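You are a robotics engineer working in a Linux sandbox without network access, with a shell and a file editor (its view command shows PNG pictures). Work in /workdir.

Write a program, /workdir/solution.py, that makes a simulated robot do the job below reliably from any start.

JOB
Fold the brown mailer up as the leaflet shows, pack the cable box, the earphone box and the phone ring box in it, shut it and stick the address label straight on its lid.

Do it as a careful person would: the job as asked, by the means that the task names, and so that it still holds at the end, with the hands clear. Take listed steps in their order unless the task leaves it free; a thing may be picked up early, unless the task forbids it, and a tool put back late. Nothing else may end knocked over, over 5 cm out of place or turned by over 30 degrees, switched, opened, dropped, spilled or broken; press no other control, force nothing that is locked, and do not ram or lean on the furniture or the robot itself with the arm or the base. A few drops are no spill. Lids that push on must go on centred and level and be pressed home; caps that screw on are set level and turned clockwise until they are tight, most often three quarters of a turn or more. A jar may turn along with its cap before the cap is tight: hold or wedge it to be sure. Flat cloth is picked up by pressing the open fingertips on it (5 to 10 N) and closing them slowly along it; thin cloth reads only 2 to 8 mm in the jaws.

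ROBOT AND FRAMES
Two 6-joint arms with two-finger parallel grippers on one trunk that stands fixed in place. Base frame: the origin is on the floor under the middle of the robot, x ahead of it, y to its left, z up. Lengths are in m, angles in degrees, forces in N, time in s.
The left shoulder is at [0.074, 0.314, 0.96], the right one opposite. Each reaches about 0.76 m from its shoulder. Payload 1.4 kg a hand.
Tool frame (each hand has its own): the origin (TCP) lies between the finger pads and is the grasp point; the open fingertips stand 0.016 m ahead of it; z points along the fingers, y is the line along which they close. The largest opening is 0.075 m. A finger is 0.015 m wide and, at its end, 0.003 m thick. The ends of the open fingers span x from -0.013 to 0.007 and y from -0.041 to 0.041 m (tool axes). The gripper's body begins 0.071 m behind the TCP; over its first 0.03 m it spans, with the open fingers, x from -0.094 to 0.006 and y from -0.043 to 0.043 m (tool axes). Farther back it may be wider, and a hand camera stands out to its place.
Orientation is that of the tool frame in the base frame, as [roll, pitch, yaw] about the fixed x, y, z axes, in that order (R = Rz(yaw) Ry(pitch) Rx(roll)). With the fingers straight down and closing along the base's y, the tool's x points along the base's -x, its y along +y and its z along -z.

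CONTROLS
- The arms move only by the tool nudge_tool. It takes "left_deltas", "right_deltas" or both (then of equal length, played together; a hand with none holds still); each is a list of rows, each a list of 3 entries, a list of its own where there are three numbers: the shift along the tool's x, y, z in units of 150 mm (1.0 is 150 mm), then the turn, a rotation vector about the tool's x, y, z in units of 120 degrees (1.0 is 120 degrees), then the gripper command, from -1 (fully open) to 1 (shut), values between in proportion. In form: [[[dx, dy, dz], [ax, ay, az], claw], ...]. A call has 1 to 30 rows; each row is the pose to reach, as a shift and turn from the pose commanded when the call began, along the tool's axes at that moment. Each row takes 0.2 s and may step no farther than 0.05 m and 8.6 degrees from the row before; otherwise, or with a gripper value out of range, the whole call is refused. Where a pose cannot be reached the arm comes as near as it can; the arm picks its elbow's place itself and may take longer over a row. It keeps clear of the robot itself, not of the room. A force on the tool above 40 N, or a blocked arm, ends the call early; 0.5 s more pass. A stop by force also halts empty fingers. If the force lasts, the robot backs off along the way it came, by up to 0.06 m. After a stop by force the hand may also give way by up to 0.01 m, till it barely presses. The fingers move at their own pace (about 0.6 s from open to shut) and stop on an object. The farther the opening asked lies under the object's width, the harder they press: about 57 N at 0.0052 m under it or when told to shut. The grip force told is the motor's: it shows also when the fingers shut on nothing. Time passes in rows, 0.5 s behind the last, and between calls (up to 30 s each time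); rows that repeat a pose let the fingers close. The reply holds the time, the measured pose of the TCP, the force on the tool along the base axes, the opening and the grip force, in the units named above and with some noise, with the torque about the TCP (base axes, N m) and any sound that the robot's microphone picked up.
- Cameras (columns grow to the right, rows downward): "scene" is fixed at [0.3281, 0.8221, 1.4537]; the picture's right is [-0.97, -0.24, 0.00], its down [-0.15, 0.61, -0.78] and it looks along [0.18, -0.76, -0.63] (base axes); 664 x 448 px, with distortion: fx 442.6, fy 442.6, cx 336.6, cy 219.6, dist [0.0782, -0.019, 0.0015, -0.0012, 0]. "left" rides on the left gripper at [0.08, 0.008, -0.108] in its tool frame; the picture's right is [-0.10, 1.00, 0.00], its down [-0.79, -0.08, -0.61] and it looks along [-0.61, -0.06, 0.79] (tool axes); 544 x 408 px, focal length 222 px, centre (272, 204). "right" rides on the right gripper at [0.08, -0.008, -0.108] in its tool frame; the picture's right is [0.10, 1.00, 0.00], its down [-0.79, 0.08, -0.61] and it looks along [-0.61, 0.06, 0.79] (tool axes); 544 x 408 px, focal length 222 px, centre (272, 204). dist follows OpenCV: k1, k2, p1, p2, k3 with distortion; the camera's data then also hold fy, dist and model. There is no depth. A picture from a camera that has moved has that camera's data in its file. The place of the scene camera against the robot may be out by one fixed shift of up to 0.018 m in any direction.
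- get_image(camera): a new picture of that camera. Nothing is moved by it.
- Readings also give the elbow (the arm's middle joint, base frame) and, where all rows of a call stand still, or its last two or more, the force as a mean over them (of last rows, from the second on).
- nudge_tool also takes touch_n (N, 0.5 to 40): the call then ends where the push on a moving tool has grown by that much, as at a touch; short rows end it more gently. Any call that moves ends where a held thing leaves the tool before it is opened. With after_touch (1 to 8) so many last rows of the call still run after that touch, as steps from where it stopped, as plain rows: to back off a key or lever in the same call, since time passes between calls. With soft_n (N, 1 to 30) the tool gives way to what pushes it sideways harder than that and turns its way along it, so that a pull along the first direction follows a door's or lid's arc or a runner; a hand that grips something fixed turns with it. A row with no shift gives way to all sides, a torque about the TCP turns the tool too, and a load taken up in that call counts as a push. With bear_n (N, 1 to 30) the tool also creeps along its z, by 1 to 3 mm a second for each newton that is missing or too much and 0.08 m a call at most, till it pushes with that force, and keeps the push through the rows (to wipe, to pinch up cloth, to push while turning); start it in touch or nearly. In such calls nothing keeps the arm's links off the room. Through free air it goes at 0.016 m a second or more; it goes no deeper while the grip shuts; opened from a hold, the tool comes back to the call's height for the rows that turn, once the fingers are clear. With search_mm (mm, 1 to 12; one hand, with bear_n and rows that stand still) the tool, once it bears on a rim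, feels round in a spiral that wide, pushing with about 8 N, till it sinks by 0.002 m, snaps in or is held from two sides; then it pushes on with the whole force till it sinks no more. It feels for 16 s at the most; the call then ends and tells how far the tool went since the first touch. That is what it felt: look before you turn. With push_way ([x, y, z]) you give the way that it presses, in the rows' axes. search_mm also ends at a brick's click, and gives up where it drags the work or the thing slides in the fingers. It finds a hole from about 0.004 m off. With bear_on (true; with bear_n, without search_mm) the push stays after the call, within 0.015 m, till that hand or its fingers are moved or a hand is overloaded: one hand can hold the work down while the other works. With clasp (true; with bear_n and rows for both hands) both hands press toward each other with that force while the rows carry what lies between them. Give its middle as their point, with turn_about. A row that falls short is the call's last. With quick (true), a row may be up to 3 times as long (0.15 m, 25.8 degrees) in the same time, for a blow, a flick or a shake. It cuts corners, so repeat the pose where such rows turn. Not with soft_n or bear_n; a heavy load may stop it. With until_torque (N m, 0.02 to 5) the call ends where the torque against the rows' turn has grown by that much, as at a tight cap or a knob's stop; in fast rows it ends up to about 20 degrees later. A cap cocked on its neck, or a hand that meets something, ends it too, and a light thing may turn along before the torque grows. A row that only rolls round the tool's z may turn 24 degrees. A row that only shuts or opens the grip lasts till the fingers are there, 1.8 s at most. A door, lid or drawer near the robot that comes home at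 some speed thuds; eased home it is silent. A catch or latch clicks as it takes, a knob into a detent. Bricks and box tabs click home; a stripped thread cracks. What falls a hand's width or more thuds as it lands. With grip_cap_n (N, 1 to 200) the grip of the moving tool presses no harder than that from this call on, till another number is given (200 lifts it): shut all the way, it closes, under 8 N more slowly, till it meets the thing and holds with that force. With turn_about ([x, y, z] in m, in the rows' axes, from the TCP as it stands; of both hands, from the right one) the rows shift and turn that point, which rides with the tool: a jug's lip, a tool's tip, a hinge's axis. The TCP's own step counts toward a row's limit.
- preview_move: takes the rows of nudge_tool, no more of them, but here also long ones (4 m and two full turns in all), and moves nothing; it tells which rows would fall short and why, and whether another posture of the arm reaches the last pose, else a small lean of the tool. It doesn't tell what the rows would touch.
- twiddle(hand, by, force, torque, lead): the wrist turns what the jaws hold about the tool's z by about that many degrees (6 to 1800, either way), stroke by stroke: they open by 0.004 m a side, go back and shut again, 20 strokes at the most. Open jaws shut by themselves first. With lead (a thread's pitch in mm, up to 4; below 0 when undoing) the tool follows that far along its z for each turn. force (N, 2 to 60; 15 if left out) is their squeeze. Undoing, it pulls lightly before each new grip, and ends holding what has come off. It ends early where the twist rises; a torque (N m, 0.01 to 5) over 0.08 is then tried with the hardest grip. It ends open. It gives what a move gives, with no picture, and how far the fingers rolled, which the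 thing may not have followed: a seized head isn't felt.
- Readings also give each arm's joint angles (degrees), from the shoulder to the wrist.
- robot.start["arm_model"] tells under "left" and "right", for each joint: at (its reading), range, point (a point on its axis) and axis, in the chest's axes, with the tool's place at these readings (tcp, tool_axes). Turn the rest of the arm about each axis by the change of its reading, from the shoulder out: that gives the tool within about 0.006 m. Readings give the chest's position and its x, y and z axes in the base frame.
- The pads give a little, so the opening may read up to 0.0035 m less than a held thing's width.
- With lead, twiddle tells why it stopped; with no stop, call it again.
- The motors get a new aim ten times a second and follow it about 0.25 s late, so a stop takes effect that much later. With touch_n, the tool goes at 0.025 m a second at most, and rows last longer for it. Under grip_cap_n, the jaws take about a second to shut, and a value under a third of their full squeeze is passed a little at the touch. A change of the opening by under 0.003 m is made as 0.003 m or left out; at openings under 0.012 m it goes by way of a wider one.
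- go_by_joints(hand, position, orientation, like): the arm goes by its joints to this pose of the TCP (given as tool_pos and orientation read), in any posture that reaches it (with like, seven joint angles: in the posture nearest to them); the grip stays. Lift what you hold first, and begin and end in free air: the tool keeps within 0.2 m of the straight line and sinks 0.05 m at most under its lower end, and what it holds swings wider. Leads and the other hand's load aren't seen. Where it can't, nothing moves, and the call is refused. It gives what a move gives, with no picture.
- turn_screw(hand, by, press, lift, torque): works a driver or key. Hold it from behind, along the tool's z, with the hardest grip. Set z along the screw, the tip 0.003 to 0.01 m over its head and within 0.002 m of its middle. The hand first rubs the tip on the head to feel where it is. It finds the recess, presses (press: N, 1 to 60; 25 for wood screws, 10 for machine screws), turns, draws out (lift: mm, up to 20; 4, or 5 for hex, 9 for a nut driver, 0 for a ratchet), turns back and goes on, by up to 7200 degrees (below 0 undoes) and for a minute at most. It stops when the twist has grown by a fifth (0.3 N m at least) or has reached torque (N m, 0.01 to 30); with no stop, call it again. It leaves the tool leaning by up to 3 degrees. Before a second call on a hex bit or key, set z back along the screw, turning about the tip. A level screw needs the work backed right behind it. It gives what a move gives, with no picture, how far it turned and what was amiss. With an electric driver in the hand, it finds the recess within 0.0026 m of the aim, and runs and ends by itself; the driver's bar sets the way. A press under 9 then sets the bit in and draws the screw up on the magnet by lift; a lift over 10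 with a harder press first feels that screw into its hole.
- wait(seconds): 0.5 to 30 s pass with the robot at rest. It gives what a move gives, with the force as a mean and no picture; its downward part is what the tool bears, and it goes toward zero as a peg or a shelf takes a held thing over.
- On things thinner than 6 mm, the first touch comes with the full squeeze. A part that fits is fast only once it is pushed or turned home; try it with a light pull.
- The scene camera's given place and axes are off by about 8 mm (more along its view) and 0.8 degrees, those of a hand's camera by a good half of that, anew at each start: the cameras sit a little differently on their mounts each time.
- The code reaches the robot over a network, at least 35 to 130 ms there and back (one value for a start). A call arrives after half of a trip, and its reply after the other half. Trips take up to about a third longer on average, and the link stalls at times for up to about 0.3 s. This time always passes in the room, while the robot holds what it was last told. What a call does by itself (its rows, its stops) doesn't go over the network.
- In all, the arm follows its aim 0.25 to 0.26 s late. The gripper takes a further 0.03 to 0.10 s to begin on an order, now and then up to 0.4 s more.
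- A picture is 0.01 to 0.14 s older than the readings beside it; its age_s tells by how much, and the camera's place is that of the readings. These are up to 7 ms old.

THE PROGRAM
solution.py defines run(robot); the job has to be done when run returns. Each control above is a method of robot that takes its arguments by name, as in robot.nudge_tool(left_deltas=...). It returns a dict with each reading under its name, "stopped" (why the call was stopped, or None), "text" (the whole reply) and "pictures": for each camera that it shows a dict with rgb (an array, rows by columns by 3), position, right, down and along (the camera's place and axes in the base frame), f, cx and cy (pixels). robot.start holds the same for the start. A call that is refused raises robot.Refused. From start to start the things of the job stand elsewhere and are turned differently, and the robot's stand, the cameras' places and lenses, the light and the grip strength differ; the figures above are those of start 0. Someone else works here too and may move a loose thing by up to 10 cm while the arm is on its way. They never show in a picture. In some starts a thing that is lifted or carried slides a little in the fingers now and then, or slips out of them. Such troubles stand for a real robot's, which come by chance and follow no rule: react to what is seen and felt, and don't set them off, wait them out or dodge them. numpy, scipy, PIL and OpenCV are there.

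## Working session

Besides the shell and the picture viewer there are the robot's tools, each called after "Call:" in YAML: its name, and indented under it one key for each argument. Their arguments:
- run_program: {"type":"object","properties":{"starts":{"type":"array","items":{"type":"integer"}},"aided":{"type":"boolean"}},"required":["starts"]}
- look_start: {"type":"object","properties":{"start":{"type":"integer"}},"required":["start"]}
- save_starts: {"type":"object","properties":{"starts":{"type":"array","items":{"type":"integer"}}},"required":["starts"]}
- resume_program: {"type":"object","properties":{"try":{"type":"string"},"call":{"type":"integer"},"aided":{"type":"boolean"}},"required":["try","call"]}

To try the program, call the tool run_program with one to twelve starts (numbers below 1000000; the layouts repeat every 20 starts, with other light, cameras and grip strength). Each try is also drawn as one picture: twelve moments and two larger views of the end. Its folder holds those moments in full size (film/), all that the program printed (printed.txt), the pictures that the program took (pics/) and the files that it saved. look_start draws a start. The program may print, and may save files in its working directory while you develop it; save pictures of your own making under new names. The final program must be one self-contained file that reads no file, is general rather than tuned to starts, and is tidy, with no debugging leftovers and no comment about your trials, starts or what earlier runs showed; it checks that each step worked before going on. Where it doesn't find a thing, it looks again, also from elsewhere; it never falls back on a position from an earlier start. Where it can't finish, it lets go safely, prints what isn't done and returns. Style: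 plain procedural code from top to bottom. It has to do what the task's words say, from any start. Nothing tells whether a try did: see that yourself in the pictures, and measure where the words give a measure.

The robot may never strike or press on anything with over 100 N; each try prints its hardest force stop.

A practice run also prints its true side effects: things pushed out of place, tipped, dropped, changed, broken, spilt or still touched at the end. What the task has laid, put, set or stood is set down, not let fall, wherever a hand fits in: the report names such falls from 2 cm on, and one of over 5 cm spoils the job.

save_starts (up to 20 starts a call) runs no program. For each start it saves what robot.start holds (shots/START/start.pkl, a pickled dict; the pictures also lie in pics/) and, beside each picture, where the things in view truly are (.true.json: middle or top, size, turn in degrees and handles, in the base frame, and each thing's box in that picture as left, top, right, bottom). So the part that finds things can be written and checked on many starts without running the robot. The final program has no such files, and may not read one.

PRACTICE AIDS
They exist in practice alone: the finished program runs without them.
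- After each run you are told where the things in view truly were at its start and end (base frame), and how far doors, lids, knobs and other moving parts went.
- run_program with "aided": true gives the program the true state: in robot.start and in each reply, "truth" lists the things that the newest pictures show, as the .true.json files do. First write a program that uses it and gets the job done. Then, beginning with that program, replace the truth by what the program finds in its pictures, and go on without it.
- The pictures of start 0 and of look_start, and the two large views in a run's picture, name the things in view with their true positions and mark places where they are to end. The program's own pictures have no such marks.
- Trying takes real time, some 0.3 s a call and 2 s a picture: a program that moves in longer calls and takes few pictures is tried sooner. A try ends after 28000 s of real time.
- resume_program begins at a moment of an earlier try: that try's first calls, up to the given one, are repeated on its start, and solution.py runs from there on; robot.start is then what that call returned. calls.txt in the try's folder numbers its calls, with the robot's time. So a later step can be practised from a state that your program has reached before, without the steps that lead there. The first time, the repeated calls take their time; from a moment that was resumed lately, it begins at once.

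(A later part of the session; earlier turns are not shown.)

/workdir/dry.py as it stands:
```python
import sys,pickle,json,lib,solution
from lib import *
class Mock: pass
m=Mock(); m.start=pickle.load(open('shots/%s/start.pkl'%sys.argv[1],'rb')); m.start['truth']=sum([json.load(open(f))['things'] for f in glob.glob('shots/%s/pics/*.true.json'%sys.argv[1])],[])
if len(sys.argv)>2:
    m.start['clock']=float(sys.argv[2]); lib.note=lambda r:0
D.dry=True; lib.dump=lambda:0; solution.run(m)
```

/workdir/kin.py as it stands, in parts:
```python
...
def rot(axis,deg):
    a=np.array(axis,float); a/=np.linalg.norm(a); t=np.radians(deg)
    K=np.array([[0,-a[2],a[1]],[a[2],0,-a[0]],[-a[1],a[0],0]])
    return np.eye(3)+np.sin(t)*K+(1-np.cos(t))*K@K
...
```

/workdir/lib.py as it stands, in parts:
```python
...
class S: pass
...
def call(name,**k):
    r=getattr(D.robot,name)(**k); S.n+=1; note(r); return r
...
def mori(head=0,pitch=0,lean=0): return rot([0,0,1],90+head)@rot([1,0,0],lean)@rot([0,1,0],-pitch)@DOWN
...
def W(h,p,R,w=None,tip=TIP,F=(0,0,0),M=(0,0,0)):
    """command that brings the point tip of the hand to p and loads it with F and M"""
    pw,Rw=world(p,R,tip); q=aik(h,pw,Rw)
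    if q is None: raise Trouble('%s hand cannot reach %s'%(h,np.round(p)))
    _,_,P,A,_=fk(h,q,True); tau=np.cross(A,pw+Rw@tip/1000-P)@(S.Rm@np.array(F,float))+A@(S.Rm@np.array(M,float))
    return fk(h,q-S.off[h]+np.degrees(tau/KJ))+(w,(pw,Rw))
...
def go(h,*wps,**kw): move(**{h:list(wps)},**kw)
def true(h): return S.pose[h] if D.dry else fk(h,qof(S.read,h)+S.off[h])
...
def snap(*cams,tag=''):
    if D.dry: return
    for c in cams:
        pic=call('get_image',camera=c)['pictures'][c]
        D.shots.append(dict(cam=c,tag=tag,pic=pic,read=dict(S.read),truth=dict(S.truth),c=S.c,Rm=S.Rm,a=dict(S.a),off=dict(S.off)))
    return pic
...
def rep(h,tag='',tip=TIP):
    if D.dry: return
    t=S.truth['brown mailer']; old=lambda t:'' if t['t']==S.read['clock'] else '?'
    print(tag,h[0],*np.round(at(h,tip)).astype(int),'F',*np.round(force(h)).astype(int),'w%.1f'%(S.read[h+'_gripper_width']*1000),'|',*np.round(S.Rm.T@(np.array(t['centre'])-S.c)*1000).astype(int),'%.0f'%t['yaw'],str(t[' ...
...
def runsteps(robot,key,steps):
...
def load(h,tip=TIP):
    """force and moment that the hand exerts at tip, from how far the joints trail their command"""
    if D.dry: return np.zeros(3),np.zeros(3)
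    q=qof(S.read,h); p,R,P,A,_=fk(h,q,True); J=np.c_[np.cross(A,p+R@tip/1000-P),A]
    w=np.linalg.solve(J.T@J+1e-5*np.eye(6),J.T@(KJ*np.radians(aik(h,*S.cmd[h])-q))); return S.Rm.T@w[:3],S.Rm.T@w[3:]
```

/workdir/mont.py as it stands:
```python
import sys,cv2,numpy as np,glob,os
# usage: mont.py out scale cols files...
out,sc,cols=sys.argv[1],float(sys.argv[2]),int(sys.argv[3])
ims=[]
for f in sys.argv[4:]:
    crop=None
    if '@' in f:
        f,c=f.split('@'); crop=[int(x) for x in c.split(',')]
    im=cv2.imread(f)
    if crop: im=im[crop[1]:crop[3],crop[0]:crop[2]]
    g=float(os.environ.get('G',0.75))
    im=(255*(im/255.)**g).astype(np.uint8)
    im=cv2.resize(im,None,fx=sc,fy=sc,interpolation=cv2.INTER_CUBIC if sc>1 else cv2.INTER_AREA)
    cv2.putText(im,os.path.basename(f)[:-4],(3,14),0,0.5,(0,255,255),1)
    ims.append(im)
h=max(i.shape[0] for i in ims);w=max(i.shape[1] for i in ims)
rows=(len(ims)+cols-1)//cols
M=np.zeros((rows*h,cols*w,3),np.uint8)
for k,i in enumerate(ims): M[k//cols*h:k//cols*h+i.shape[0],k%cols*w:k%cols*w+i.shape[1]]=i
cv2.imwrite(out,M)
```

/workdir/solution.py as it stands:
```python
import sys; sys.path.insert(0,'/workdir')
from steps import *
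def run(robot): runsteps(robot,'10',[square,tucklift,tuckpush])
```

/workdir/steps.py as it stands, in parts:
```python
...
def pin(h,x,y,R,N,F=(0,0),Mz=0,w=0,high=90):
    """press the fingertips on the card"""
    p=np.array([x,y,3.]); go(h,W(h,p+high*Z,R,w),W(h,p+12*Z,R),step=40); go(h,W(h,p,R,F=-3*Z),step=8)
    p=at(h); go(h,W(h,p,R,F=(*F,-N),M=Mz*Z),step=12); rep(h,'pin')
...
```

```bash
cd /workdir && cat runs/026_*/printed.txt | cut -c1-150; grep -l "156" runs/*/printed.txt; python3 - <<'E'
import json,glob
for f in sorted(glob.glob('shots/10/pics/*.true.json'))[:1]:
    for t in json.load(open(f))['things']:
        if 'back wall' in t['name'] or 'ear' in t['name'] or t['name']=='brown mailer': print(t)
E
```

```text
free r [132.1  83.1  35.7] F [ 0  0 -1] w0.0/46 | [0 0 1] -96.0 0 | rbe=42
90 0 held 79.0 79.0 [ 0 -1  0] set 48.4 47.7
90 0 held 78.7 78.7 [ 1 -1 -1] set 48.0 47.3
90 30 held 78.7 81.1 [ 1  0 -1] set 50.7 50.0
90 120 held 81.8 86.5 [0 1 0] set 51.0 50.3
110 0 held 103.2 103.2 [ 1  1 -1] set 63.5 61.8
130 0 held 119.5 119.5 [ 1 -1  1] set 77.6 76.7
130 60 held 118.8 121.0 [ 2 -1  0] set 80.5 79.5
150 0 held 138.1 138.1 [ 1 -2  0] set 99.2 98.4
170 0 held 156.3 156.3 [ 1 -1  1] set 118.3 117.3
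runs/002_start0/printed.txt
runs/006_start7/printed.txt
runs/026_start10/printed.txt
runs/027_start7/printed.txt
runs/029_start10/printed.txt
{'name': 'brown mailer', 'centre': [0.42, -0.037, 0.751], 'size': [0.176, 0.103, 0.003], 'yaw': -96.0, 'tilt': 0, 'foot_top_z': [0.75, 0.753], 'box': [0, 204, 75, 242]}
{'name': 'earphone box', 'centre': [0.568, 0.303, 0.762], 'size': [0.062, 0.042, 0.017], 'yaw': 33.0, 'tilt': 0, 'foot_top_z': [0.754, 0.771], 'box': [211, 258, 219, 273]}
{'name': 'brown mailer right front ear', 'centre': [0.33, -0.135, 0.751], 'handles': [[0.332, -0.152, 0.751]], 'moves': 'turns', 'axis': [-0.99, 0.11, 0.0], 'pivot': [0.33, -0.112, 0.751], 'now': -0.0, 'shut_open': [90.0, 0.0]}
{'name': 'brown mailer left front ear', 'centre': [0.353, 0.079, 0.751], 'handles': [[0.359, 0.095, 0.751]], 'moves': 'turns', 'axis': [0.99, -0.11, 0.0], 'pivot': [0.348, 0.057, 0.751], 'now': -0.0, 'shut_open': [90.0, 0.0], 'box': [23, 179, 68, 204]}
{'name': 'brown mailer right back ear', 'centre': [0.487, -0.152, 0.751], 'handles': [[0.481, -0.168, 0.751]], 'moves': 'turns', 'axis': [-0.99, 0.11, 0.0], 'pivot': [0.491, -0.13, 0.751], 'now': 0.0, 'shut_open': [90.0, 0.0], 'box': [0, 246, 12, 257]}
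{'name': 'brown mailer back wall', 'centre': [0.5, -0.045, 0.751], 'moves': 'turns', 'axis': [-0.11, -0.99, 0.0], 'pivot': [0.471, -0.042, 0.751], 'now': -0.0, 'shut_open': [90.0, 0.0], 'box': [0, 241, 88, 259]}
```

```bash
cd /workdir && ls runs/026_start10 runs/035_start10; cat runs/026_start10/calls.txt | awk '{print $1,$2,$4}' | tr '\n' ';' | cut -c1-2500; ls runs/026_start10/pics | wc -l
```

```text
runs/026_start10:
calls.txt
film
film.png
printed.txt
solution.py

runs/035_start10:
calls.txt
film
film.png
pics
printed.txt
shots.pkl
solution.py
1 2.6 nudge_tool;2 6.9 nudge_tool;3 8.3 nudge_tool;4 11.9 nudge_tool;5 12.7 nudge_tool;6 15.9 nudge_tool;7 17.1 nudge_tool;8 19.0 nudge_tool;9 20.2 nudge_tool;10 21.2 nudge_tool;11 22.2 nudge_tool;12 23.2 nudge_tool;13 24.2 nudge_tool;14 25.6 nudge_tool;15 27.6 nudge_tool;16 28.8 nudge_tool;17 29.9 nudge_tool;18 30.7 nudge_tool;19 41.3 wait;20 42.9 nudge_tool;21 44.5 nudge_tool;22 55.1 wait;23 57.3 nudge_tool;24 58.9 nudge_tool;25 69.5 wait;26 70.7 nudge_tool;27 71.7 nudge_tool;28 73.3 nudge_tool;29 75.0 nudge_tool;30 95.5 wait;31 97.2 nudge_tool;32 98.8 nudge_tool;33 119.4 wait;34 121.0 nudge_tool;35 151.6 wait;36 153.2 nudge_tool;37 173.8 wait;38 175.4 nudge_tool;39 206.0 wait;40 236.6 wait;41 267.2 wait;42 297.8 wait;43 299.4 nudge_tool;44 320.0 wait;45 321.8 nudge_tool;46 323.4 nudge_tool;47 344.1 wait;48 346.1 nudge_tool;49 347.7 nudge_tool;50 368.3 wait;51 370.1 nudge_tool;52 400.7 wait;53 431.3 wait;54 432.9 nudge_tool;55 453.5 wait;56 455.5 nudge_tool;57 457.1 nudge_tool;58 477.7 wait;59 479.7 nudge_tool;60 481.4 nudge_tool;61 501.9 wait;
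0ls: cannot access 'runs/026_start10/pics': No such file or directory
```

```bash
cd /workdir && cat runs/026_start10/solution.py; echo ------; cat runs/025_start10/solution.py
```

```text
import sys,itertools; sys.path.insert(0,'/workdir')
from dev import *
import box
def run(robot):
    init(robot); S.c=np.array([.42,-.037,.75]); S.Rm=rot([0,0,1],-96); calibrate('10'); h='right'
    O=mori(0,10,35)
    move(right=[W(h,(130,80,70),O,G(40))]); move(right=[W(h,(135,80,30),O,1)]); rep(h,'free')
    def at(a,r=33): return W(h,box.on('rbe',85+r,80,-2,rbe=a),O,1)
    def push(a,t):
        move(right=[at(x) for x in np.arange(ang('right back ear')-10,a,15)]+[at(a)]); x=ang('right back ear')
        for k in range(int(t//30)): wait(30)
        y=ang('right back ear'); F=force(h)
        move(right=[at(x) for x in np.arange(a,a-70,-15)]); z=ang('right back ear'); wait(20); print(a,t,'held',x,y,F,'set',z,ang('right back ear'))
    push(90,0);push(90,0);push(90,30);push(90,120);push(110,0);push(130,0);push(130,60);push(150,0);push(170,0)
------
import sys,itertools; sys.path.insert(0,'/workdir')
from dev import *
import box
def run(robot):
    init(robot); setframe(); calibrate('10'); park('left','right'); h='right'
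    P=mori(-90,30,20)
    pinat('left',-55,20,P,24); move(left=[W('left',tipm('left'),P,1,F=(4,0,-24))])
    liftx(h,1,85,47,76,15,9,.5,7,1.3,(20,40,55),step=.006)
    w=40;A=fA(w);O=mori(0,10,40)
    move(right=[W(h,(150,80,30),O,G(w),A),W(h,(140,80,4),O,G(w),A)]); rep(h,'low',A)
    move(right=[W(h,(112,80,8),O,G(w),A)],step=.01); rep(h,'in',A)
    def arc(a,lean): return W(h,box.on('rbe',115,80,0,rbe=a),mori(0,10,lean),G(w),A)
    for a in(45,70,90,110,130):
        move(right=[arc(a,min(40,80-a))]); rep(h,a,A)
        move(right=[arc(a-45,min(40,110-a))]); x=ang('right back ear'); wait(10); print('   set',x,ang('right back ear'))
    wait(30); print(ang('right back ear'))
    snap('scene','right'); dump()
```

```bash
cd /workdir && cat > solution.py <<'E'
import sys; sys.path.insert(0,'/workdir')
from steps import *
def law():
    h='right'; R=lambda a:mori(0,np.clip(20-a/5,-5,20),40)
    def arc(a,t=1.5,x=58): 
        p=on('tuck',x,228,-10,bw=a,lid=9 if t else 0); r=p-[x,51.5,1.5]
        return W(h,p,R(a),0,TIP,t*np.cross(X,r)/np.linalg.norm(r))
    pin('left',-150,-10,mori(0,15,-35),24,(0,1),w=0)
    go(h,arc(30,0,130),arc(30,0))
    for top,t in((107,0),(125,0),(140,0),(140,20),(155,0),(165,0)):
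        a0=S.truth['bw']['now']
        go(h,*[arc(a) for a in np.linspace(a0,top,8)],step=40)
        if t: call('wait',seconds=t)
        snap('scene'); rep(h,'held')
        go(h,*[arc(a,0) for a in np.linspace(top,a0-10,8)],step=45); snap('scene'); rep(h,'free')
def run(robot): runsteps(robot,'10',[square,tucklift,tuckpush,law])
E
python3 dry.py 10 65.0
```

```text
resumed /workdir/st/10_65.00.pkl 65.0
== law
  !! ['left'] {'slack': 31, 'body': 4, 'hands': 99}Traceback (most recent call last):
  File "/workdir/dry.py", line 7, in <module>
    D.dry=True; lib.dump=lambda:0; solution.run(m)
                                   ~~~~~~~~~~~~^^^
  File "/workdir/solution.py", line 16, in run
    def run(robot): runsteps(robot,'10',[square,tucklift,tuckpush,law])
                    ~~~~~~~~^^^^^^^^^^^^^^^^^^^^^^^^^^^^^^^^^^^^^^^^^^^
  File "/workdir/lib.py", line 120, in runsteps
    S.step=k; mark(f.__name__); f()
                                ~^^
  File "/workdir/solution.py", line 13, in law
    if t: call('wait',seconds=t)
          ~~~~^^^^^^^^^^^^^^^^^^
  File "/workdir/lib.py", line 17, in call
    r=getattr(D.robot,name)(**k); S.n+=1; note(r); return r
      ~~~~~~~^^^^^^^^^^^^^^
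AttributeError: 'Mock' object has no attribute 'wait'
```

```bash
cd /workdir && sed -i "s/if t: call('wait',seconds=t)/if t and not D.dry: call('wait',seconds=t)/; s/pin('left',-150,-10,mori(0,15,-35)/pin('left',-150,0,mori(-20,10,-35)/" solution.py && python3 dry.py 10 65.0
```

```text
resumed /workdir/st/10_65.00.pkl 65.0
== law
== end
```

Call:
resume_program:
  try: "035_start10"
  call: 49
  aided: true

```text
start 10: the program ran to its end; ended at 133 s after 34 calls; force stops 0; side effects: ob box left inner is still touched; picture: runs/036_start10/film.png
truly, at the start (base frame, m): brown mailer middle [0.42, -0.037, 0.751], turned -96.0 degrees; cable box middle [0.519, 0.364, 0.762], turned 41.0 degrees; brown mailer inside top [0.424, -0.037, 0.753], turned -96.0 degrees; earphone box middle [0.568, 0.303, 0.762], turned 33.0 degrees; phone ring box middle [0.616, 0.242, 0.762], turned 44.0 degrees; address label middle [0.511, -0.415, 0.825], turned -90.0 degrees; brown mailer right front ear middle [0.33, -0.135, 0.751], turned to -0.0 degrees (shut 90.0, open 0.0); brown mailer front wall middle [0.34, -0.028, 0.751], turned to 0.0 degrees (shut 90.0, open 0.0); brown mailer right outer wall middle [0.407, -0.153, 0.751], turned to -0.0 degrees (shut 90.0, open 0.0); brown mailer right wall top middle [0.404, -0.185, 0.751], turned to -0.0 degrees (shut 90.0, open 0.0); brown mailer right inner wall middle [0.4, -0.217, 0.751], turned to -0.0 degrees (shut 90.0, open 0.0); brown mailer left front ear middle [0.353, 0.079, 0.751], turned to -0.0 degrees (shut 90.0, open 0.0); brown mailer right back ear middle [0.487, -0.152, 0.751], turned to 0.0 degrees (shut 90.0, open 0.0); brown mailer back wall middle [0.5, -0.045, 0.751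], turned to -0.0 degrees (shut 90.0, open 0.0); brown mailer left outer wall middle [0.433, 0.08, 0.751], turned to -0.0 degrees (shut 90.0, open 0.0); brown mailer left wall top middle [0.436, 0.112, 0.751], turned to -0.0 degrees (shut 90.0, open 0.0)
truly, at the end (base frame, m): brown mailer middle [0.348, -0.037, 0.752], turned -89.0 degrees; cable box middle [0.519, 0.364, 0.762], turned 41.0 degrees; brown mailer inside top [0.352, -0.037, 0.753], turned -89.0 degrees; earphone box middle [0.568, 0.303, 0.762], turned 33.0 degrees; phone ring box middle [0.616, 0.242, 0.762], turned 44.0 degrees; address label middle [0.511, -0.415, 0.825], turned -90.0 degrees; brown mailer left wall top middle [0.345, 0.112, 0.751], turned to -0.4 degrees (shut 90.0, open 0.0); brown mailer left inner wall middle [0.344, 0.144, 0.751], turned to 0.5 degrees (shut 90.0, open 0.0); brown mailer left outer wall middle [0.345, 0.08, 0.752], turned to 0.0 degrees (shut 90.0, open 0.0); brown mailer left back ear middle [0.401, 0.071, 0.779], turned to -1.1 degrees (shut 90.0, open 0.0); brown mailer left front ear middle [0.267, 0.069, 0.752], turned to 0.0 degrees (shut 90.0, open 0.0); brown mailer left lid wing middle [0.396, 0.062, 0.858], turned to 0.0 degrees (shut 90.0, open 0.0); brown mailer right lid wing middle [0.399, -0.134, 0.858], turned to 0.0 degrees (shut 90.0, open 0.0); brown mailer lid middle [0.398, -0.036, 0.858], turned to 18.7 degrees (shut 90.0, open 0.0); brown mailer right back ear middle [0.405, -0.144, 0.779], turned to -1.1 degrees (shut 90.0, open 0.0); brown mailer back wall middle [0.403, -0.036, 0.78], turned to 82.1 degrees (shut 90.0, open 0.0)
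truly, parts that move: brown mailer right front ear turns from 90 (shut) to 0 (open) degrees: -0 at the start, -0 to -0 on the way, 0 at the end; brown mailer front wall turns from 90 (shut) to 0 (open) degrees: 0 at the start, 0 to 0 on the way, 0 at the end; brown mailer right outer wall turns from 90 (shut) to 0 (open) degrees: -0 at the start, -0 to -0 on the way, 0 at the end; brown mailer right wall top turns from 90 (shut) to 0 (open) degrees: -0 at the start, -0 to -0 on the way, -0 at the end; brown mailer right inner wall turns from 90 (shut) to 0 (open) degrees: -0 at the start, -0 to -0 on the way, -0 at the end; brown mailer left front ear turns from 90 (shut) to 0 (open) degrees: -0 at the start, -0 to -0 on the way, 0 at the end; brown mailer right back ear turns from 90 (shut) to 0 (open) degrees: 0 at the start, -1.2 to 0 on the way, -1.1 at the end; brown mailer back wall turns from 90 (shut) to 0 (open) degrees: -0 at the start, -0 to 106.7 on the way, 82.1 at the end
resumed /workdir/st/10_65.00.pkl 65.0
== before law call 50
pin l -156 2 -1 F -1 0 24 w0.0 | 0 0 2 -89 0 | bw=48?
held r 60 -11 167 F 0 3 0 w0.0 | 0 0 2 -89 0 | bw=48? lid=6
free r 57 192 103 F 1 -3 0 w0.0 | 0 0 2 -89 0 | bw=48?
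held r 61 -60 137 F -1 2 1 w0.0 | 0 0 2 -89 0 | bw=48? lid=7
free r 52 190 103 F 0 -2 0 w0.0 | 0 0 2 -89 0 | bw=48?
held r 62 -90 109 F 1 2 1 w0.0 | 0 0 2 -89 0 | bw=48? lid=12
free r 58 199 105 F 0 3 1 w0.0 | 0 0 2 -89 0 | bw=48?
held r 60 -91 107 F 0 1 0 w0.0 | 0 0 2 -89 0 | bw=48? lbe=-3 lid=11
free r 57 196 105 F 0 2 0 w0.0 | 0 0 2 -89 0 | bw=48?
held r 60 -108 72 F 0 3 1 w0.0 | 0 0 2 -89 0 | bw=48? lbe=-4 lid=27 tuck=2
free r 57 194 104 F 0 -3 0 w0.0 | 0 0 2 -89 0 | bw=48? lid=10
held r 59 -118 40 F 0 1 2 w0.0 | 0 0 2 -89 0 | bw=48? lbe=-4 lid=42 tuck=2
free r 58 195 101 F 0 -3 0 w0.0 | 0 0 2 -89 0 | bw=82 lid=19 tuck=2?
== before end call 80
```

```bash
cd /workdir && python3 - <<'E'
import pickle,numpy as np,box
from kin import rot
from scipy.optimize import least_squares
for s in pickle.load(open('runs/036_start10/shots.pkl','rb')):
    if s['cam']!='scene': continue
    T=s['truth']; t=T['brown mailer']; c=np.array(t['centre']); Rm=rot([0,0,1],t['yaw']); now=s['read']['clock']
    out=[]
    for n in('lid','lbe','rbe','lwing','tuck'):
        if n in T and T[n]['t']==now:
            p=Rm.T@(np.array(T[n]['pivot'])-c)*1000; out.append('%s piv %.0f (%.0f)'%(n,np.degrees(np.arctan2(p[2],p[1]-51.5))%360,T[n]['now']))
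    print(now,t['tilt'],out)
E
python3 mont.py v/a.png 0.62 4 runs/036_start10/pics/*scene.png
```

```text
77.6 0 ['lid piv 108 (6)', 'lbe piv 108 (0)', 'rbe piv 108 (0)', 'lwing piv 111 (0)', 'tuck piv 112 (0)']
80.0 0 ['lid piv 51 (1)', 'lbe piv 52 (0)', 'rbe piv 50 (0)', 'lwing piv 52 (0)', 'tuck piv 52 (0)']
82.5 0 ['lid piv 126 (7)', 'lbe piv 127 (0)', 'lwing piv 129 (0)', 'tuck piv 130 (0)']
84.8 0 ['lid piv 58 (1)', 'lbe piv 59 (0)', 'rbe piv 57 (0)', 'lwing piv 59 (0)', 'tuck piv 59 (0)']
88.0 0 ['lid piv 136 (12)', 'lbe piv 138 (-1)', 'lwing piv 141 (0)', 'tuck piv 143 (1)']
90.4 0 ['lid piv 66 (1)', 'lbe piv 66 (-1)', 'rbe piv 66 (-1)', 'lwing piv 67 (0)', 'tuck piv 67 (1)']
114.2 0 ['lid piv 137 (11)', 'lbe piv 138 (-3)', 'lwing piv 142 (0)', 'tuck piv 144 (1)']
116.5 0 ['lid piv 80 (1)', 'lbe piv 80 (-1)', 'rbe piv 80 (-1)', 'lwing piv 80 (0)', 'tuck piv 81 (1)']
120.4 0 ['lid piv 139 (27)', 'lbe piv 140 (-4)', 'lwing piv 151 (0)', 'tuck piv 155 (2)']
124.2 0 ['lid piv 82 (10)', 'lbe piv 82 (-1)', 'rbe piv 82 (-1)', 'lwing piv 86 (0)', 'tuck piv 87 (2)']
128.1 0 ['lid piv 139 (42)', 'lbe piv 140 (-4)', 'lwing piv 158 (0)', 'tuck piv 165 (2)']
131.9 0 ['lid piv 82 (19)', 'lbe piv 82 (-1)', 'rbe piv 82 (-1)', 'lwing piv 91 (0)']
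133.1 0 ['lid piv 82 (19)', 'lbe piv 82 (-1)', 'rbe piv 82 (-1)', 'lwing piv 91 (0)']
```

View /workdir/v/a.png

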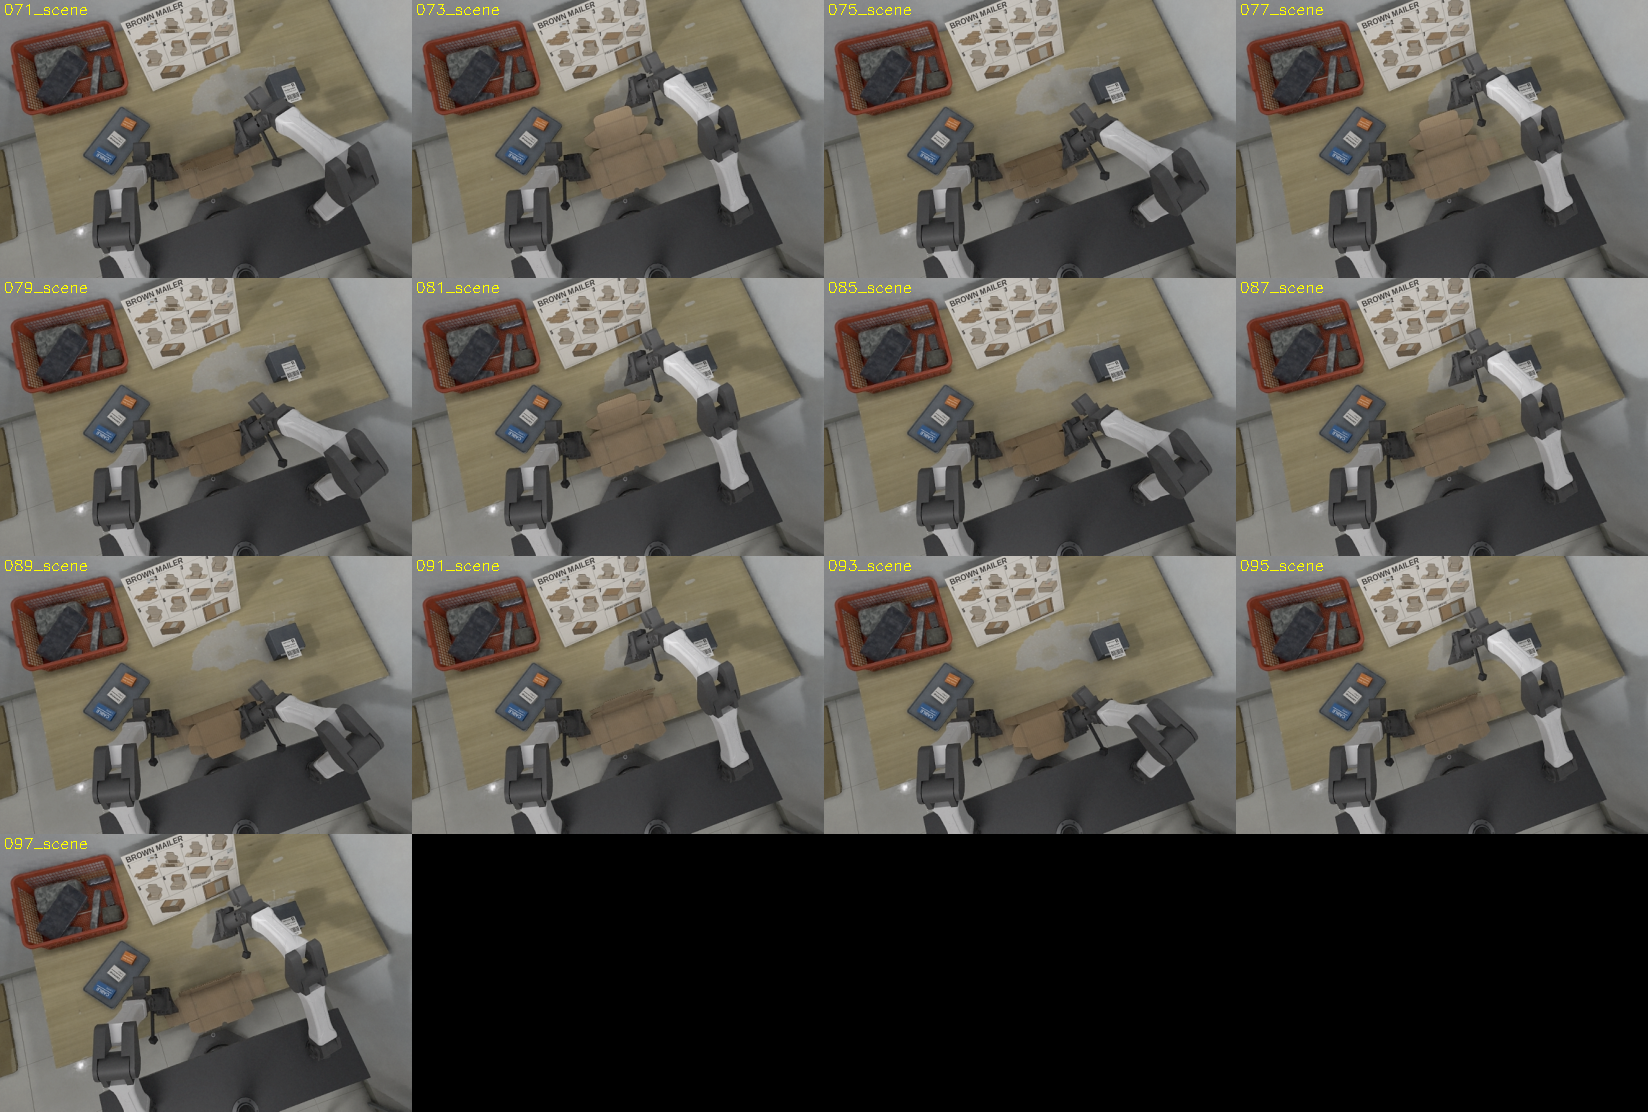

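```bash
cd /workdir && grep -l "front wall\|fw" runs/*/solution.py; for r in $(grep -l "front wall\|fw" runs/*/solution.py | head -8); do d=$(dirname $r); echo "#### $d"; cut -c1-130 $d/printed.txt | head -14; done; grep -n "def liftx" -A14 dev.py
```

```text
runs/012_start10/solution.py
runs/013_start10/solution.py
runs/015_start10/solution.py
runs/018_start10/solution.py
runs/019_start10/solution.py
runs/020_start10/solution.py
runs/021_start10/solution.py
runs/022_start10/solution.py
runs/023_start10/solution.py
#### runs/012_start10
 l [-54.  -16.4   2.6] F [-2 -2  5] w0.0/46 | [1 1 1] -96.0 0 | 
5 8 2 [-117.7    0. ] [-110.8    0.1] [-0.  1.] 0.0 -> [-106.2    7. ] [-0. -1.] 0.6
5 16 2 [-118.5    0. ] [-105.1    0. ] [-2.  1.] 0.1 -> [-101.6    4.5] [-1. -0.] 1.0
5 16 5 [-117.3    0. ] [-107.2    0. ] [-1.  1.] 0.8 -> [-101.     5.9] [-2. -1.] 1.0
15 8 2 [-116.2    0.5] [-109.8    0.6] [-1.  1.] 1.0 -> [-106.1    6.7] [-0. -1.] 1.4
15 16 2 [-116.9    0.4] [-107.1    0.6] [-3. -1.] 1.3 -> [-104.7    3.5] [-0. -0.] 1.7
15 16 5 [-117.3    0.4] [-111.3    0.7] [-0. -0.] 1.4 -> [-106.    6.] [ 0. -1.] 1.3
25 8 2 [-116.4    1.1] [-110.9    1.1] [-2. -0.] 1.3 -> [-108.6    5.4] [ 0. -0.] 1.4
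25 16 2 [-116.8    1.1] [-109.2    1.2] [-5.  3.] 1.4 -> [-104.1    4. ] [-0. -1.] 1.5
25 16 5 [-115.5    1. ] [-114.1    0.6] [-8.  9.] 1.4 -> [-102.7    5.4] [-0. -1.] 0.8
35 8 2 [-116.9    1.5] [-114.9    1.6] [-6.  6.] 0.8 -> [-108.7    6.1] [ 1. -0.] 0.8
35 16 2 [-116.5    1.4] [-114.6    1.5] [-10.  11.] 0.8 -> [-106.8    4.1] [-1.  0.] 0.8
35 16 5 [-116.6    1.5] [-115.     1.2] [-13.  16.] 0.6 -> [-102.2    7. ] [-1. -2.] 0.0
45 8 2 [-116.2    2.2] [-113.2    2.4] [-7.  8.] 0.0 -> [-106.5    7.2] [1. 0.] 0.0
#### runs/013_start10
pin l [-6.9 38.3  5. ] F [-2 -2  7] w0.0/46 | [ 8 10  1] -96.0 0 | 
0 8 1 [-114.3    3.9] [-106.2    5. ] [0 1] -0.0 -> [-103.7   13.5] [0 0] -0.0
0 16 1 [-115.4    4.1] [-95.7   4.9] [-1  0] 0.0 -> [-95.3  12.6] [-1 -1] 0.0
10 8 1 [-114.7    2. ] [-110.3    2.5] [-1  1] 0.0 -> [-106.8   10.9] [-1 -1] 0.7
10 16 1 [-114.7    2. ] [-109.7    2. ] [-4  3] 0.6 -> [-103.9    8. ] [0 0] 1.3
20 8 1 [-115.3    2.6] [-110.8    3. ] [-4  2] 1.2 -> [-106.8   10.9] [ 0 -1] 1.3
20 16 1 [-115.8    2.6] [-109.3    2.7] [-2  3] 0.3 -> [-105.3    9.6] [0 0] 1.1
10 r [  22.8 -108.2    5. ] F [ 1 -2  0] w36.1/1 | [1 2 1] -92.0 0 | fw=2
20 r [ 18.5 -97.7  19.4] F [ 0  0 -1] w36.1/0 | [1 2 1] -92.0 0 | fw=1
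30 r [ 19.1 -94.6  27.9] F [1 0 0] w36.1/0 | [1 2 1] -92.0 0 | fw=1
45 r [ 19.2 -86.7  38.8] F [0 0 0] w36.1/0 | [1 2 1] -92.0 0 | fw=1
off r [  19.4 -122.6   38.6] F [ 0  1 -1] w36.1/0 | [1 2 1] -92.0 0 | fw=1
-70 [ 0 -1  0] 1.3 1.3
-58 [ 2 -3  0] 1.3 1.3
#### runs/015_start10
pin l [-18.4  17.9   0.1] F [ 1  0 19] w0.0/46 | [0 0 1] -96.0 0 | 
   extra: {'right hand out of reach, approached as far as the arm can': 'row 12 (row 12: the arm would meet the other arm; short b
STOPPED None
   extra: {'right hand out of reach, approached as far as the arm can': 'row 1 (row 1: the arm would meet the other arm; short by 
STOPPED None
   extra: {'right hand out of reach, approached as far as the arm can': 'row 1 (row 1: the arm would meet the other arm; short by 
STOPPED None
   extra: {'right hand out of reach, approached as far as the arm can': 'row 1 (row 1: the arm would meet the other arm; short by 
STOPPED None
0 10 6 [-118.9   44.6] [-118.9   44.6] [-1  0] 0.0 -> [-118.9   44.6] [0 0] 0.0
   extra: {'right hand out of reach, approached as far as the arm can': 'row 1 (row 1: the arm would meet the other arm; short by 
STOPPED None
   off 0.0
   extra: {'right hand out of reach, approached as far as the arm can': 'row 4 (row 4: the arm would meet the other arm; short by 
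#### runs/018_start10
pin l [-19.9  24.5  -1.2] F [ 1  0 19] w0.0/46 | [0 0 1] -96.0 0 | 
in r [ 14.6 -77.8  15.7] F [ 0 -1  0] w29.7/0 | [0 0 1] -96.0 0 | 
10 r [  7.6 -71.7  30.1] F [ 0 -1 -1] w29.7/0 | [0 0 1] -96.0 0 | 
20 r [ 11.3 -76.9  34.9] F [ 1 -1  0] w29.7/0 | [0 0 1] -96.0 0 | 
30 r [ 15.  -79.2  39.4] F [ 0  0 -1] w29.7/0 | [0 0 1] -96.0 0 | 
45 r [ 15.3 -76.7  49. ] F [0 0 0] w29.7/0 | [0 0 1] -96.0 0 | 
off r [  20.  -113.4   33.7] F [-1  0 -1] w29.7/0 | [0 0 1] -96.0 0 | 
-85 [ 17.8 -72.7  38.2] [0 0 0] -0.0 -0.0
-70 [ 15.4 -55.5  39.7] [0 1 0] -0.0 -0.0
-58 [ 17.7 -44.5  39.2] [ 0 -1  0] -0.0 -0.0
-48 [ 16.3 -34.5  39.7] [-1  0  1] -0.0 -0.0
-40 [ 18.8 -26.8  39.7] [ 1 -1 -1] -0.0 -0.0
-30 [ 16.8 -16.6  40.1] [ 1 -2  1] -0.0 -0.0
-0.0
#### runs/019_start10
pin l [-18.7  23.3  -1.6] F [ 1 -2 19] w0.0/46 | [0 0 1] -96.0 0 | 
plant [  20.6 -114.8    2.9] load [  23.3 -109.5    3.1] [ 0 -7  5] -6.7
0 r [  22.1 -108.2    4.4] F [ 2 -8 -1] w30.2/4 | [0 0 1] -96.0 0 | 
10 r [  22.5 -108.4    9.7] F [ 0 -4 -2] w30.0/2 | [0 0 1] -96.0 0 | fw=6
20 r [ 13.4 -83.5  32.7] F [ 1 -1 -1] w29.7/0 | [0 0 1] -96.0 0 | 
30 r [ 12.7 -79.9  40.6] F [ 0 -1  0] w29.7/0 | [0 0 1] -96.0 0 | 
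45 r [ 16.5 -76.9  48.9] F [ 1 -2  0] w29.7/0 | [0 0 1] -96.0 0 | 
off r [  22.3 -114.    33.1] F [-1  1 -1] w29.7/0 | [0 0 1] -96.0 0 | 
-85 [ 16.  -70.2  39.5] [0 0 0] 0.5 0.5
-70 [ 16.8 -56.7  40.3] [ 1 -1  0] 0.5 0.5
-58 [ 17.5 -44.2  40.1] [ 2 -1  1] 0.5 0.5
-48 [ 17.2 -33.8  39.7] [ 0 -1  0] 0.5 0.5
-40 [ 18.8 -26.1  37.8] [ 1 -1  2] 0.5 0.5
-30 [ 17.3 -16.1  40.6] [0 0 0] 0.5 0.5
#### runs/020_start10
pin l [-19.5  21.4  -3.5] F [ 1 -1 23] w0.0/46 | [0 0 1] -96.0 0 | 
plant [  21.2 -115.3    2.3] load [  24.4 -107.6    2.5] [  0 -10  10] -11.4
(10, 11) r [  0.9 -34.2  50.8] F [ 0  1 -1] w29.7/0 | [-5 10  1] -93.0 0 | 
(20, 11) r [  5.2 -34.7  54.3] F [-1 -1  0] w29.7/0 | [-5 10  1] -93.0 0 | 
(30, 10) r [ 12.  -40.5  54. ] F [ 0 -1  1] w29.7/0 | [-5 10  1] -93.0 0 | 
(40, 8) r [ 16.7 -48.9  52. ] F [ 0  0 -1] w29.7/0 | [-5 10  1] -93.0 0 | 
(40, 0, 0) r [ 20.4 -93.4  40.6] F [0 1 0] w29.7/0 | [-5 10  1] -93.0 0 | 
off r [  21.5 -114.9   33.2] F [ 0  0 -1] w29.7/0 | [-5 10  1] -93.0 0 | 
-85 [ 16.3 -70.5  39.2] [ 1 -1  0] 0.0 0.0
-70 [ 16.7 -57.4  39.1] [-1  0  0] 0.0 0.0
-58 [ 16.7 -43.7  38.9] [ 1 -1  0] 0.0 0.0
-48 [ 16.8 -33.4  39.3] [ 1 -1  0] 0.0 0.0
-40 [ 18.3 -26.1  38.8] [ 1 -2  0] 0.0 0.0
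-30 [ 17.5 -16.1  40.7] [ 1 -2  0] 0.0 0.0
#### runs/021_start10
pin l [-16.6  33.7  -2.1] F [ 0 -2 21] w0.0/46 | [0 0 1] -96.0 0 | 
 l [-16.   28.6  -3.5] F [ 1  5 20] w0.0/46 | [0 0 1] -96.0 0 | 
25 12 8 plant [  34.4 -115.6    2.9] load [  36.8 -109.1    2.5] [-1 -7  7] -9.1
     0.3/-0.0(-8,0) 1.0/0.0(-7,0) 1.4/0.5(-6,-1) 2.8/1.8(-7,-2) 5.2/4.3(-7,-2) 7.5/6.6(-8,-2) 9.3/8.5(-8,-3)
25 4 8 plant [  33.7 -115.8    2.2] load [  35.6 -108.     2. ] [ 0 -8  6] -8.3
     0.5/0.1(-8,3) 0.8/0.2(-9,2) 1.7/0.9(-9,0) 3.4/2.3(-8,-1) 5.6/4.7(-7,-2) 8.2/7.1(-8,-2) 10.0/9.1(-8,-1)
25 22 8 plant [  34.4 -116.4    3.2] load [  38.3 -109.2    3.6] [ 0 -7  8] -8.8
     1.0/0.0(-7,2) 1.5/0.1(-7,0) 1.9/0.4(-7,-2) 2.6/1.3(-7,-1) 4.7/3.1(-8,-1) 7.0/5.5(-8,-1) 9.6/8.0(-7,-2)
12 12 8 plant [  33.8 -117.3    1.6] load [  34.9 -107.7    1.6] [ 1 -8  6] -9.3
     0.6/-0.0(-8,3) 0.9/0.0(-7,1) 1.1/0.2(-8,-2) 3.0/1.9(-8,-1) 5.8/4.4(-7,-2) 7.9/6.8(-6,-2) 17.1/-0.0(0,-1) slip
12 22 8 plant [  33.9 -116.5    2.3] load [  37.1 -108.3    2.3] [ 0 -8  8] -9.5
     0.8/0.1(-7,1) 1.0/0.1(-7,0) 2.0/0.4(-7,-2) 4.2/2.9(-7,-1) 5.4/4.1(-7,-2) 18.2/0.4(0,-1) slip
12 32 8 plant [  34.3 -116.6    3. ] load [  37.5 -108.8    3.1] [ 0 -8  7] -8.6
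     0.9/0.2(-9,2) 1.2/0.2(-7,1) 1.7/0.4(-7,0) 2.7/1.5(-8,-2) 16.0/0.5(0,-1) slip
#### runs/022_start10
pin l [-22.5  34.6  -2.4] F [ 1 -2 20] w0.0/46 | [0 0 1] -96.0 0 | 
 l [-20.5  28.7  -3.8] F [-1  4 22] w0.0/46 | [0 0 1] -96.0 0 | 
plant [  34.2 -115.7    2.5] load [  37.6 -108.3    2.3] [ 0 -9  8] -8.3
(10, 8) r [ 17.2 -53.4  32.1] F [ 0  0 -1] w36.1/0 | [0 3 1] -95.0 0 | 
(15, 8) r [ 16.6 -38.8  39.4] F [ 1 -2  0] w36.1/0 | [0 3 1] -95.0 0 | 
(20, 8) r [ 19.3 -37.8  38.5] F [ 1 -1  0] w36.1/0 | [0 3 1] -95.0 0 | 
(25, 8) r [ 20.5 -37.   38.6] F [-1  0  0] w36.1/0 | [0 3 1] -95.0 0 | 
(30, 8) r [ 23.6 -36.1  37.3] F [ 1 -1  0] w36.1/0 | [0 3 1] -95.0 0 | 
(30, 0, 0) r [ 35.7 -99.8  33.4] F [1 0 0] w36.1/0 | [0 2 1] -95.0 0 | 
off r [  37.1 -120.2   23.5] F [0 1 0] w36.1/0 | [0 2 1] -95.0 0 | 
under r [  33.7 -100.3    9.7] F [ 1 -2  0] w36.1/0 | [0 2 1] -95.0 0 | 
-92 [ 33.2 -80.1  29.9] [ 0 -1  0] 0.4 0.4
-80 [ 34.6 -68.2  36.5] [ 0 -1  1] 0.4 0.4
-65 [ 32.8 -51.6  44.8] [1 0 0] 0.4 0.4
148:def liftx(h,sg,xh,L,y,pit,lean,ro,pre,ft,angs,w=60,step=.004):
149-    """friction lift of a flap whose hinge runs along Y at sg*xh"""
150-    A=fA(w) if sg>0 else fB(w); g=G(w)
151-    z0=catch(h,(sg*(xh+L),y),(-sg,0),mori(0,pit,sg*lean),g,A,pre)
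152-    def arc(a,p,t):
153-        c,s=np.cos(np.radians(a)),np.sin(np.radians(a))
154-        return W(h,(sg*(xh+L*c),y,z0+L*s),mori(0,pit,sg*(lean-ro*a)),g,A,(-sg*(p*c+t*s),0,t*c-p*s))
155-    move(**{h:[arc(0,pre,0)]},step=step)
156-    for a in angs: move(**{h:[arc(a,pre,ft)]},step=step); rep(h,a,A)
157-    move(**{h:[arc(a,0,0)]}); 
158-    move(**{h:[W(h,(sg*(xh+L+15),y,z0+L*np.sin(np.radians(a))),mori(0,pit,sg*lean),g,A)]}); rep(h,'off',A)
159-import box
160-GP=(0,0,.004)
161-def frame(cx,cy,yaw): S.c=np.array([cx,cy,.75]); S.Rm=rot([0,0,1],yaw)
162-def holdw(h,n,x,y,az,cam=1,g=1,F=None,M=(0,0,0),off=(0,0,0),**a):
```

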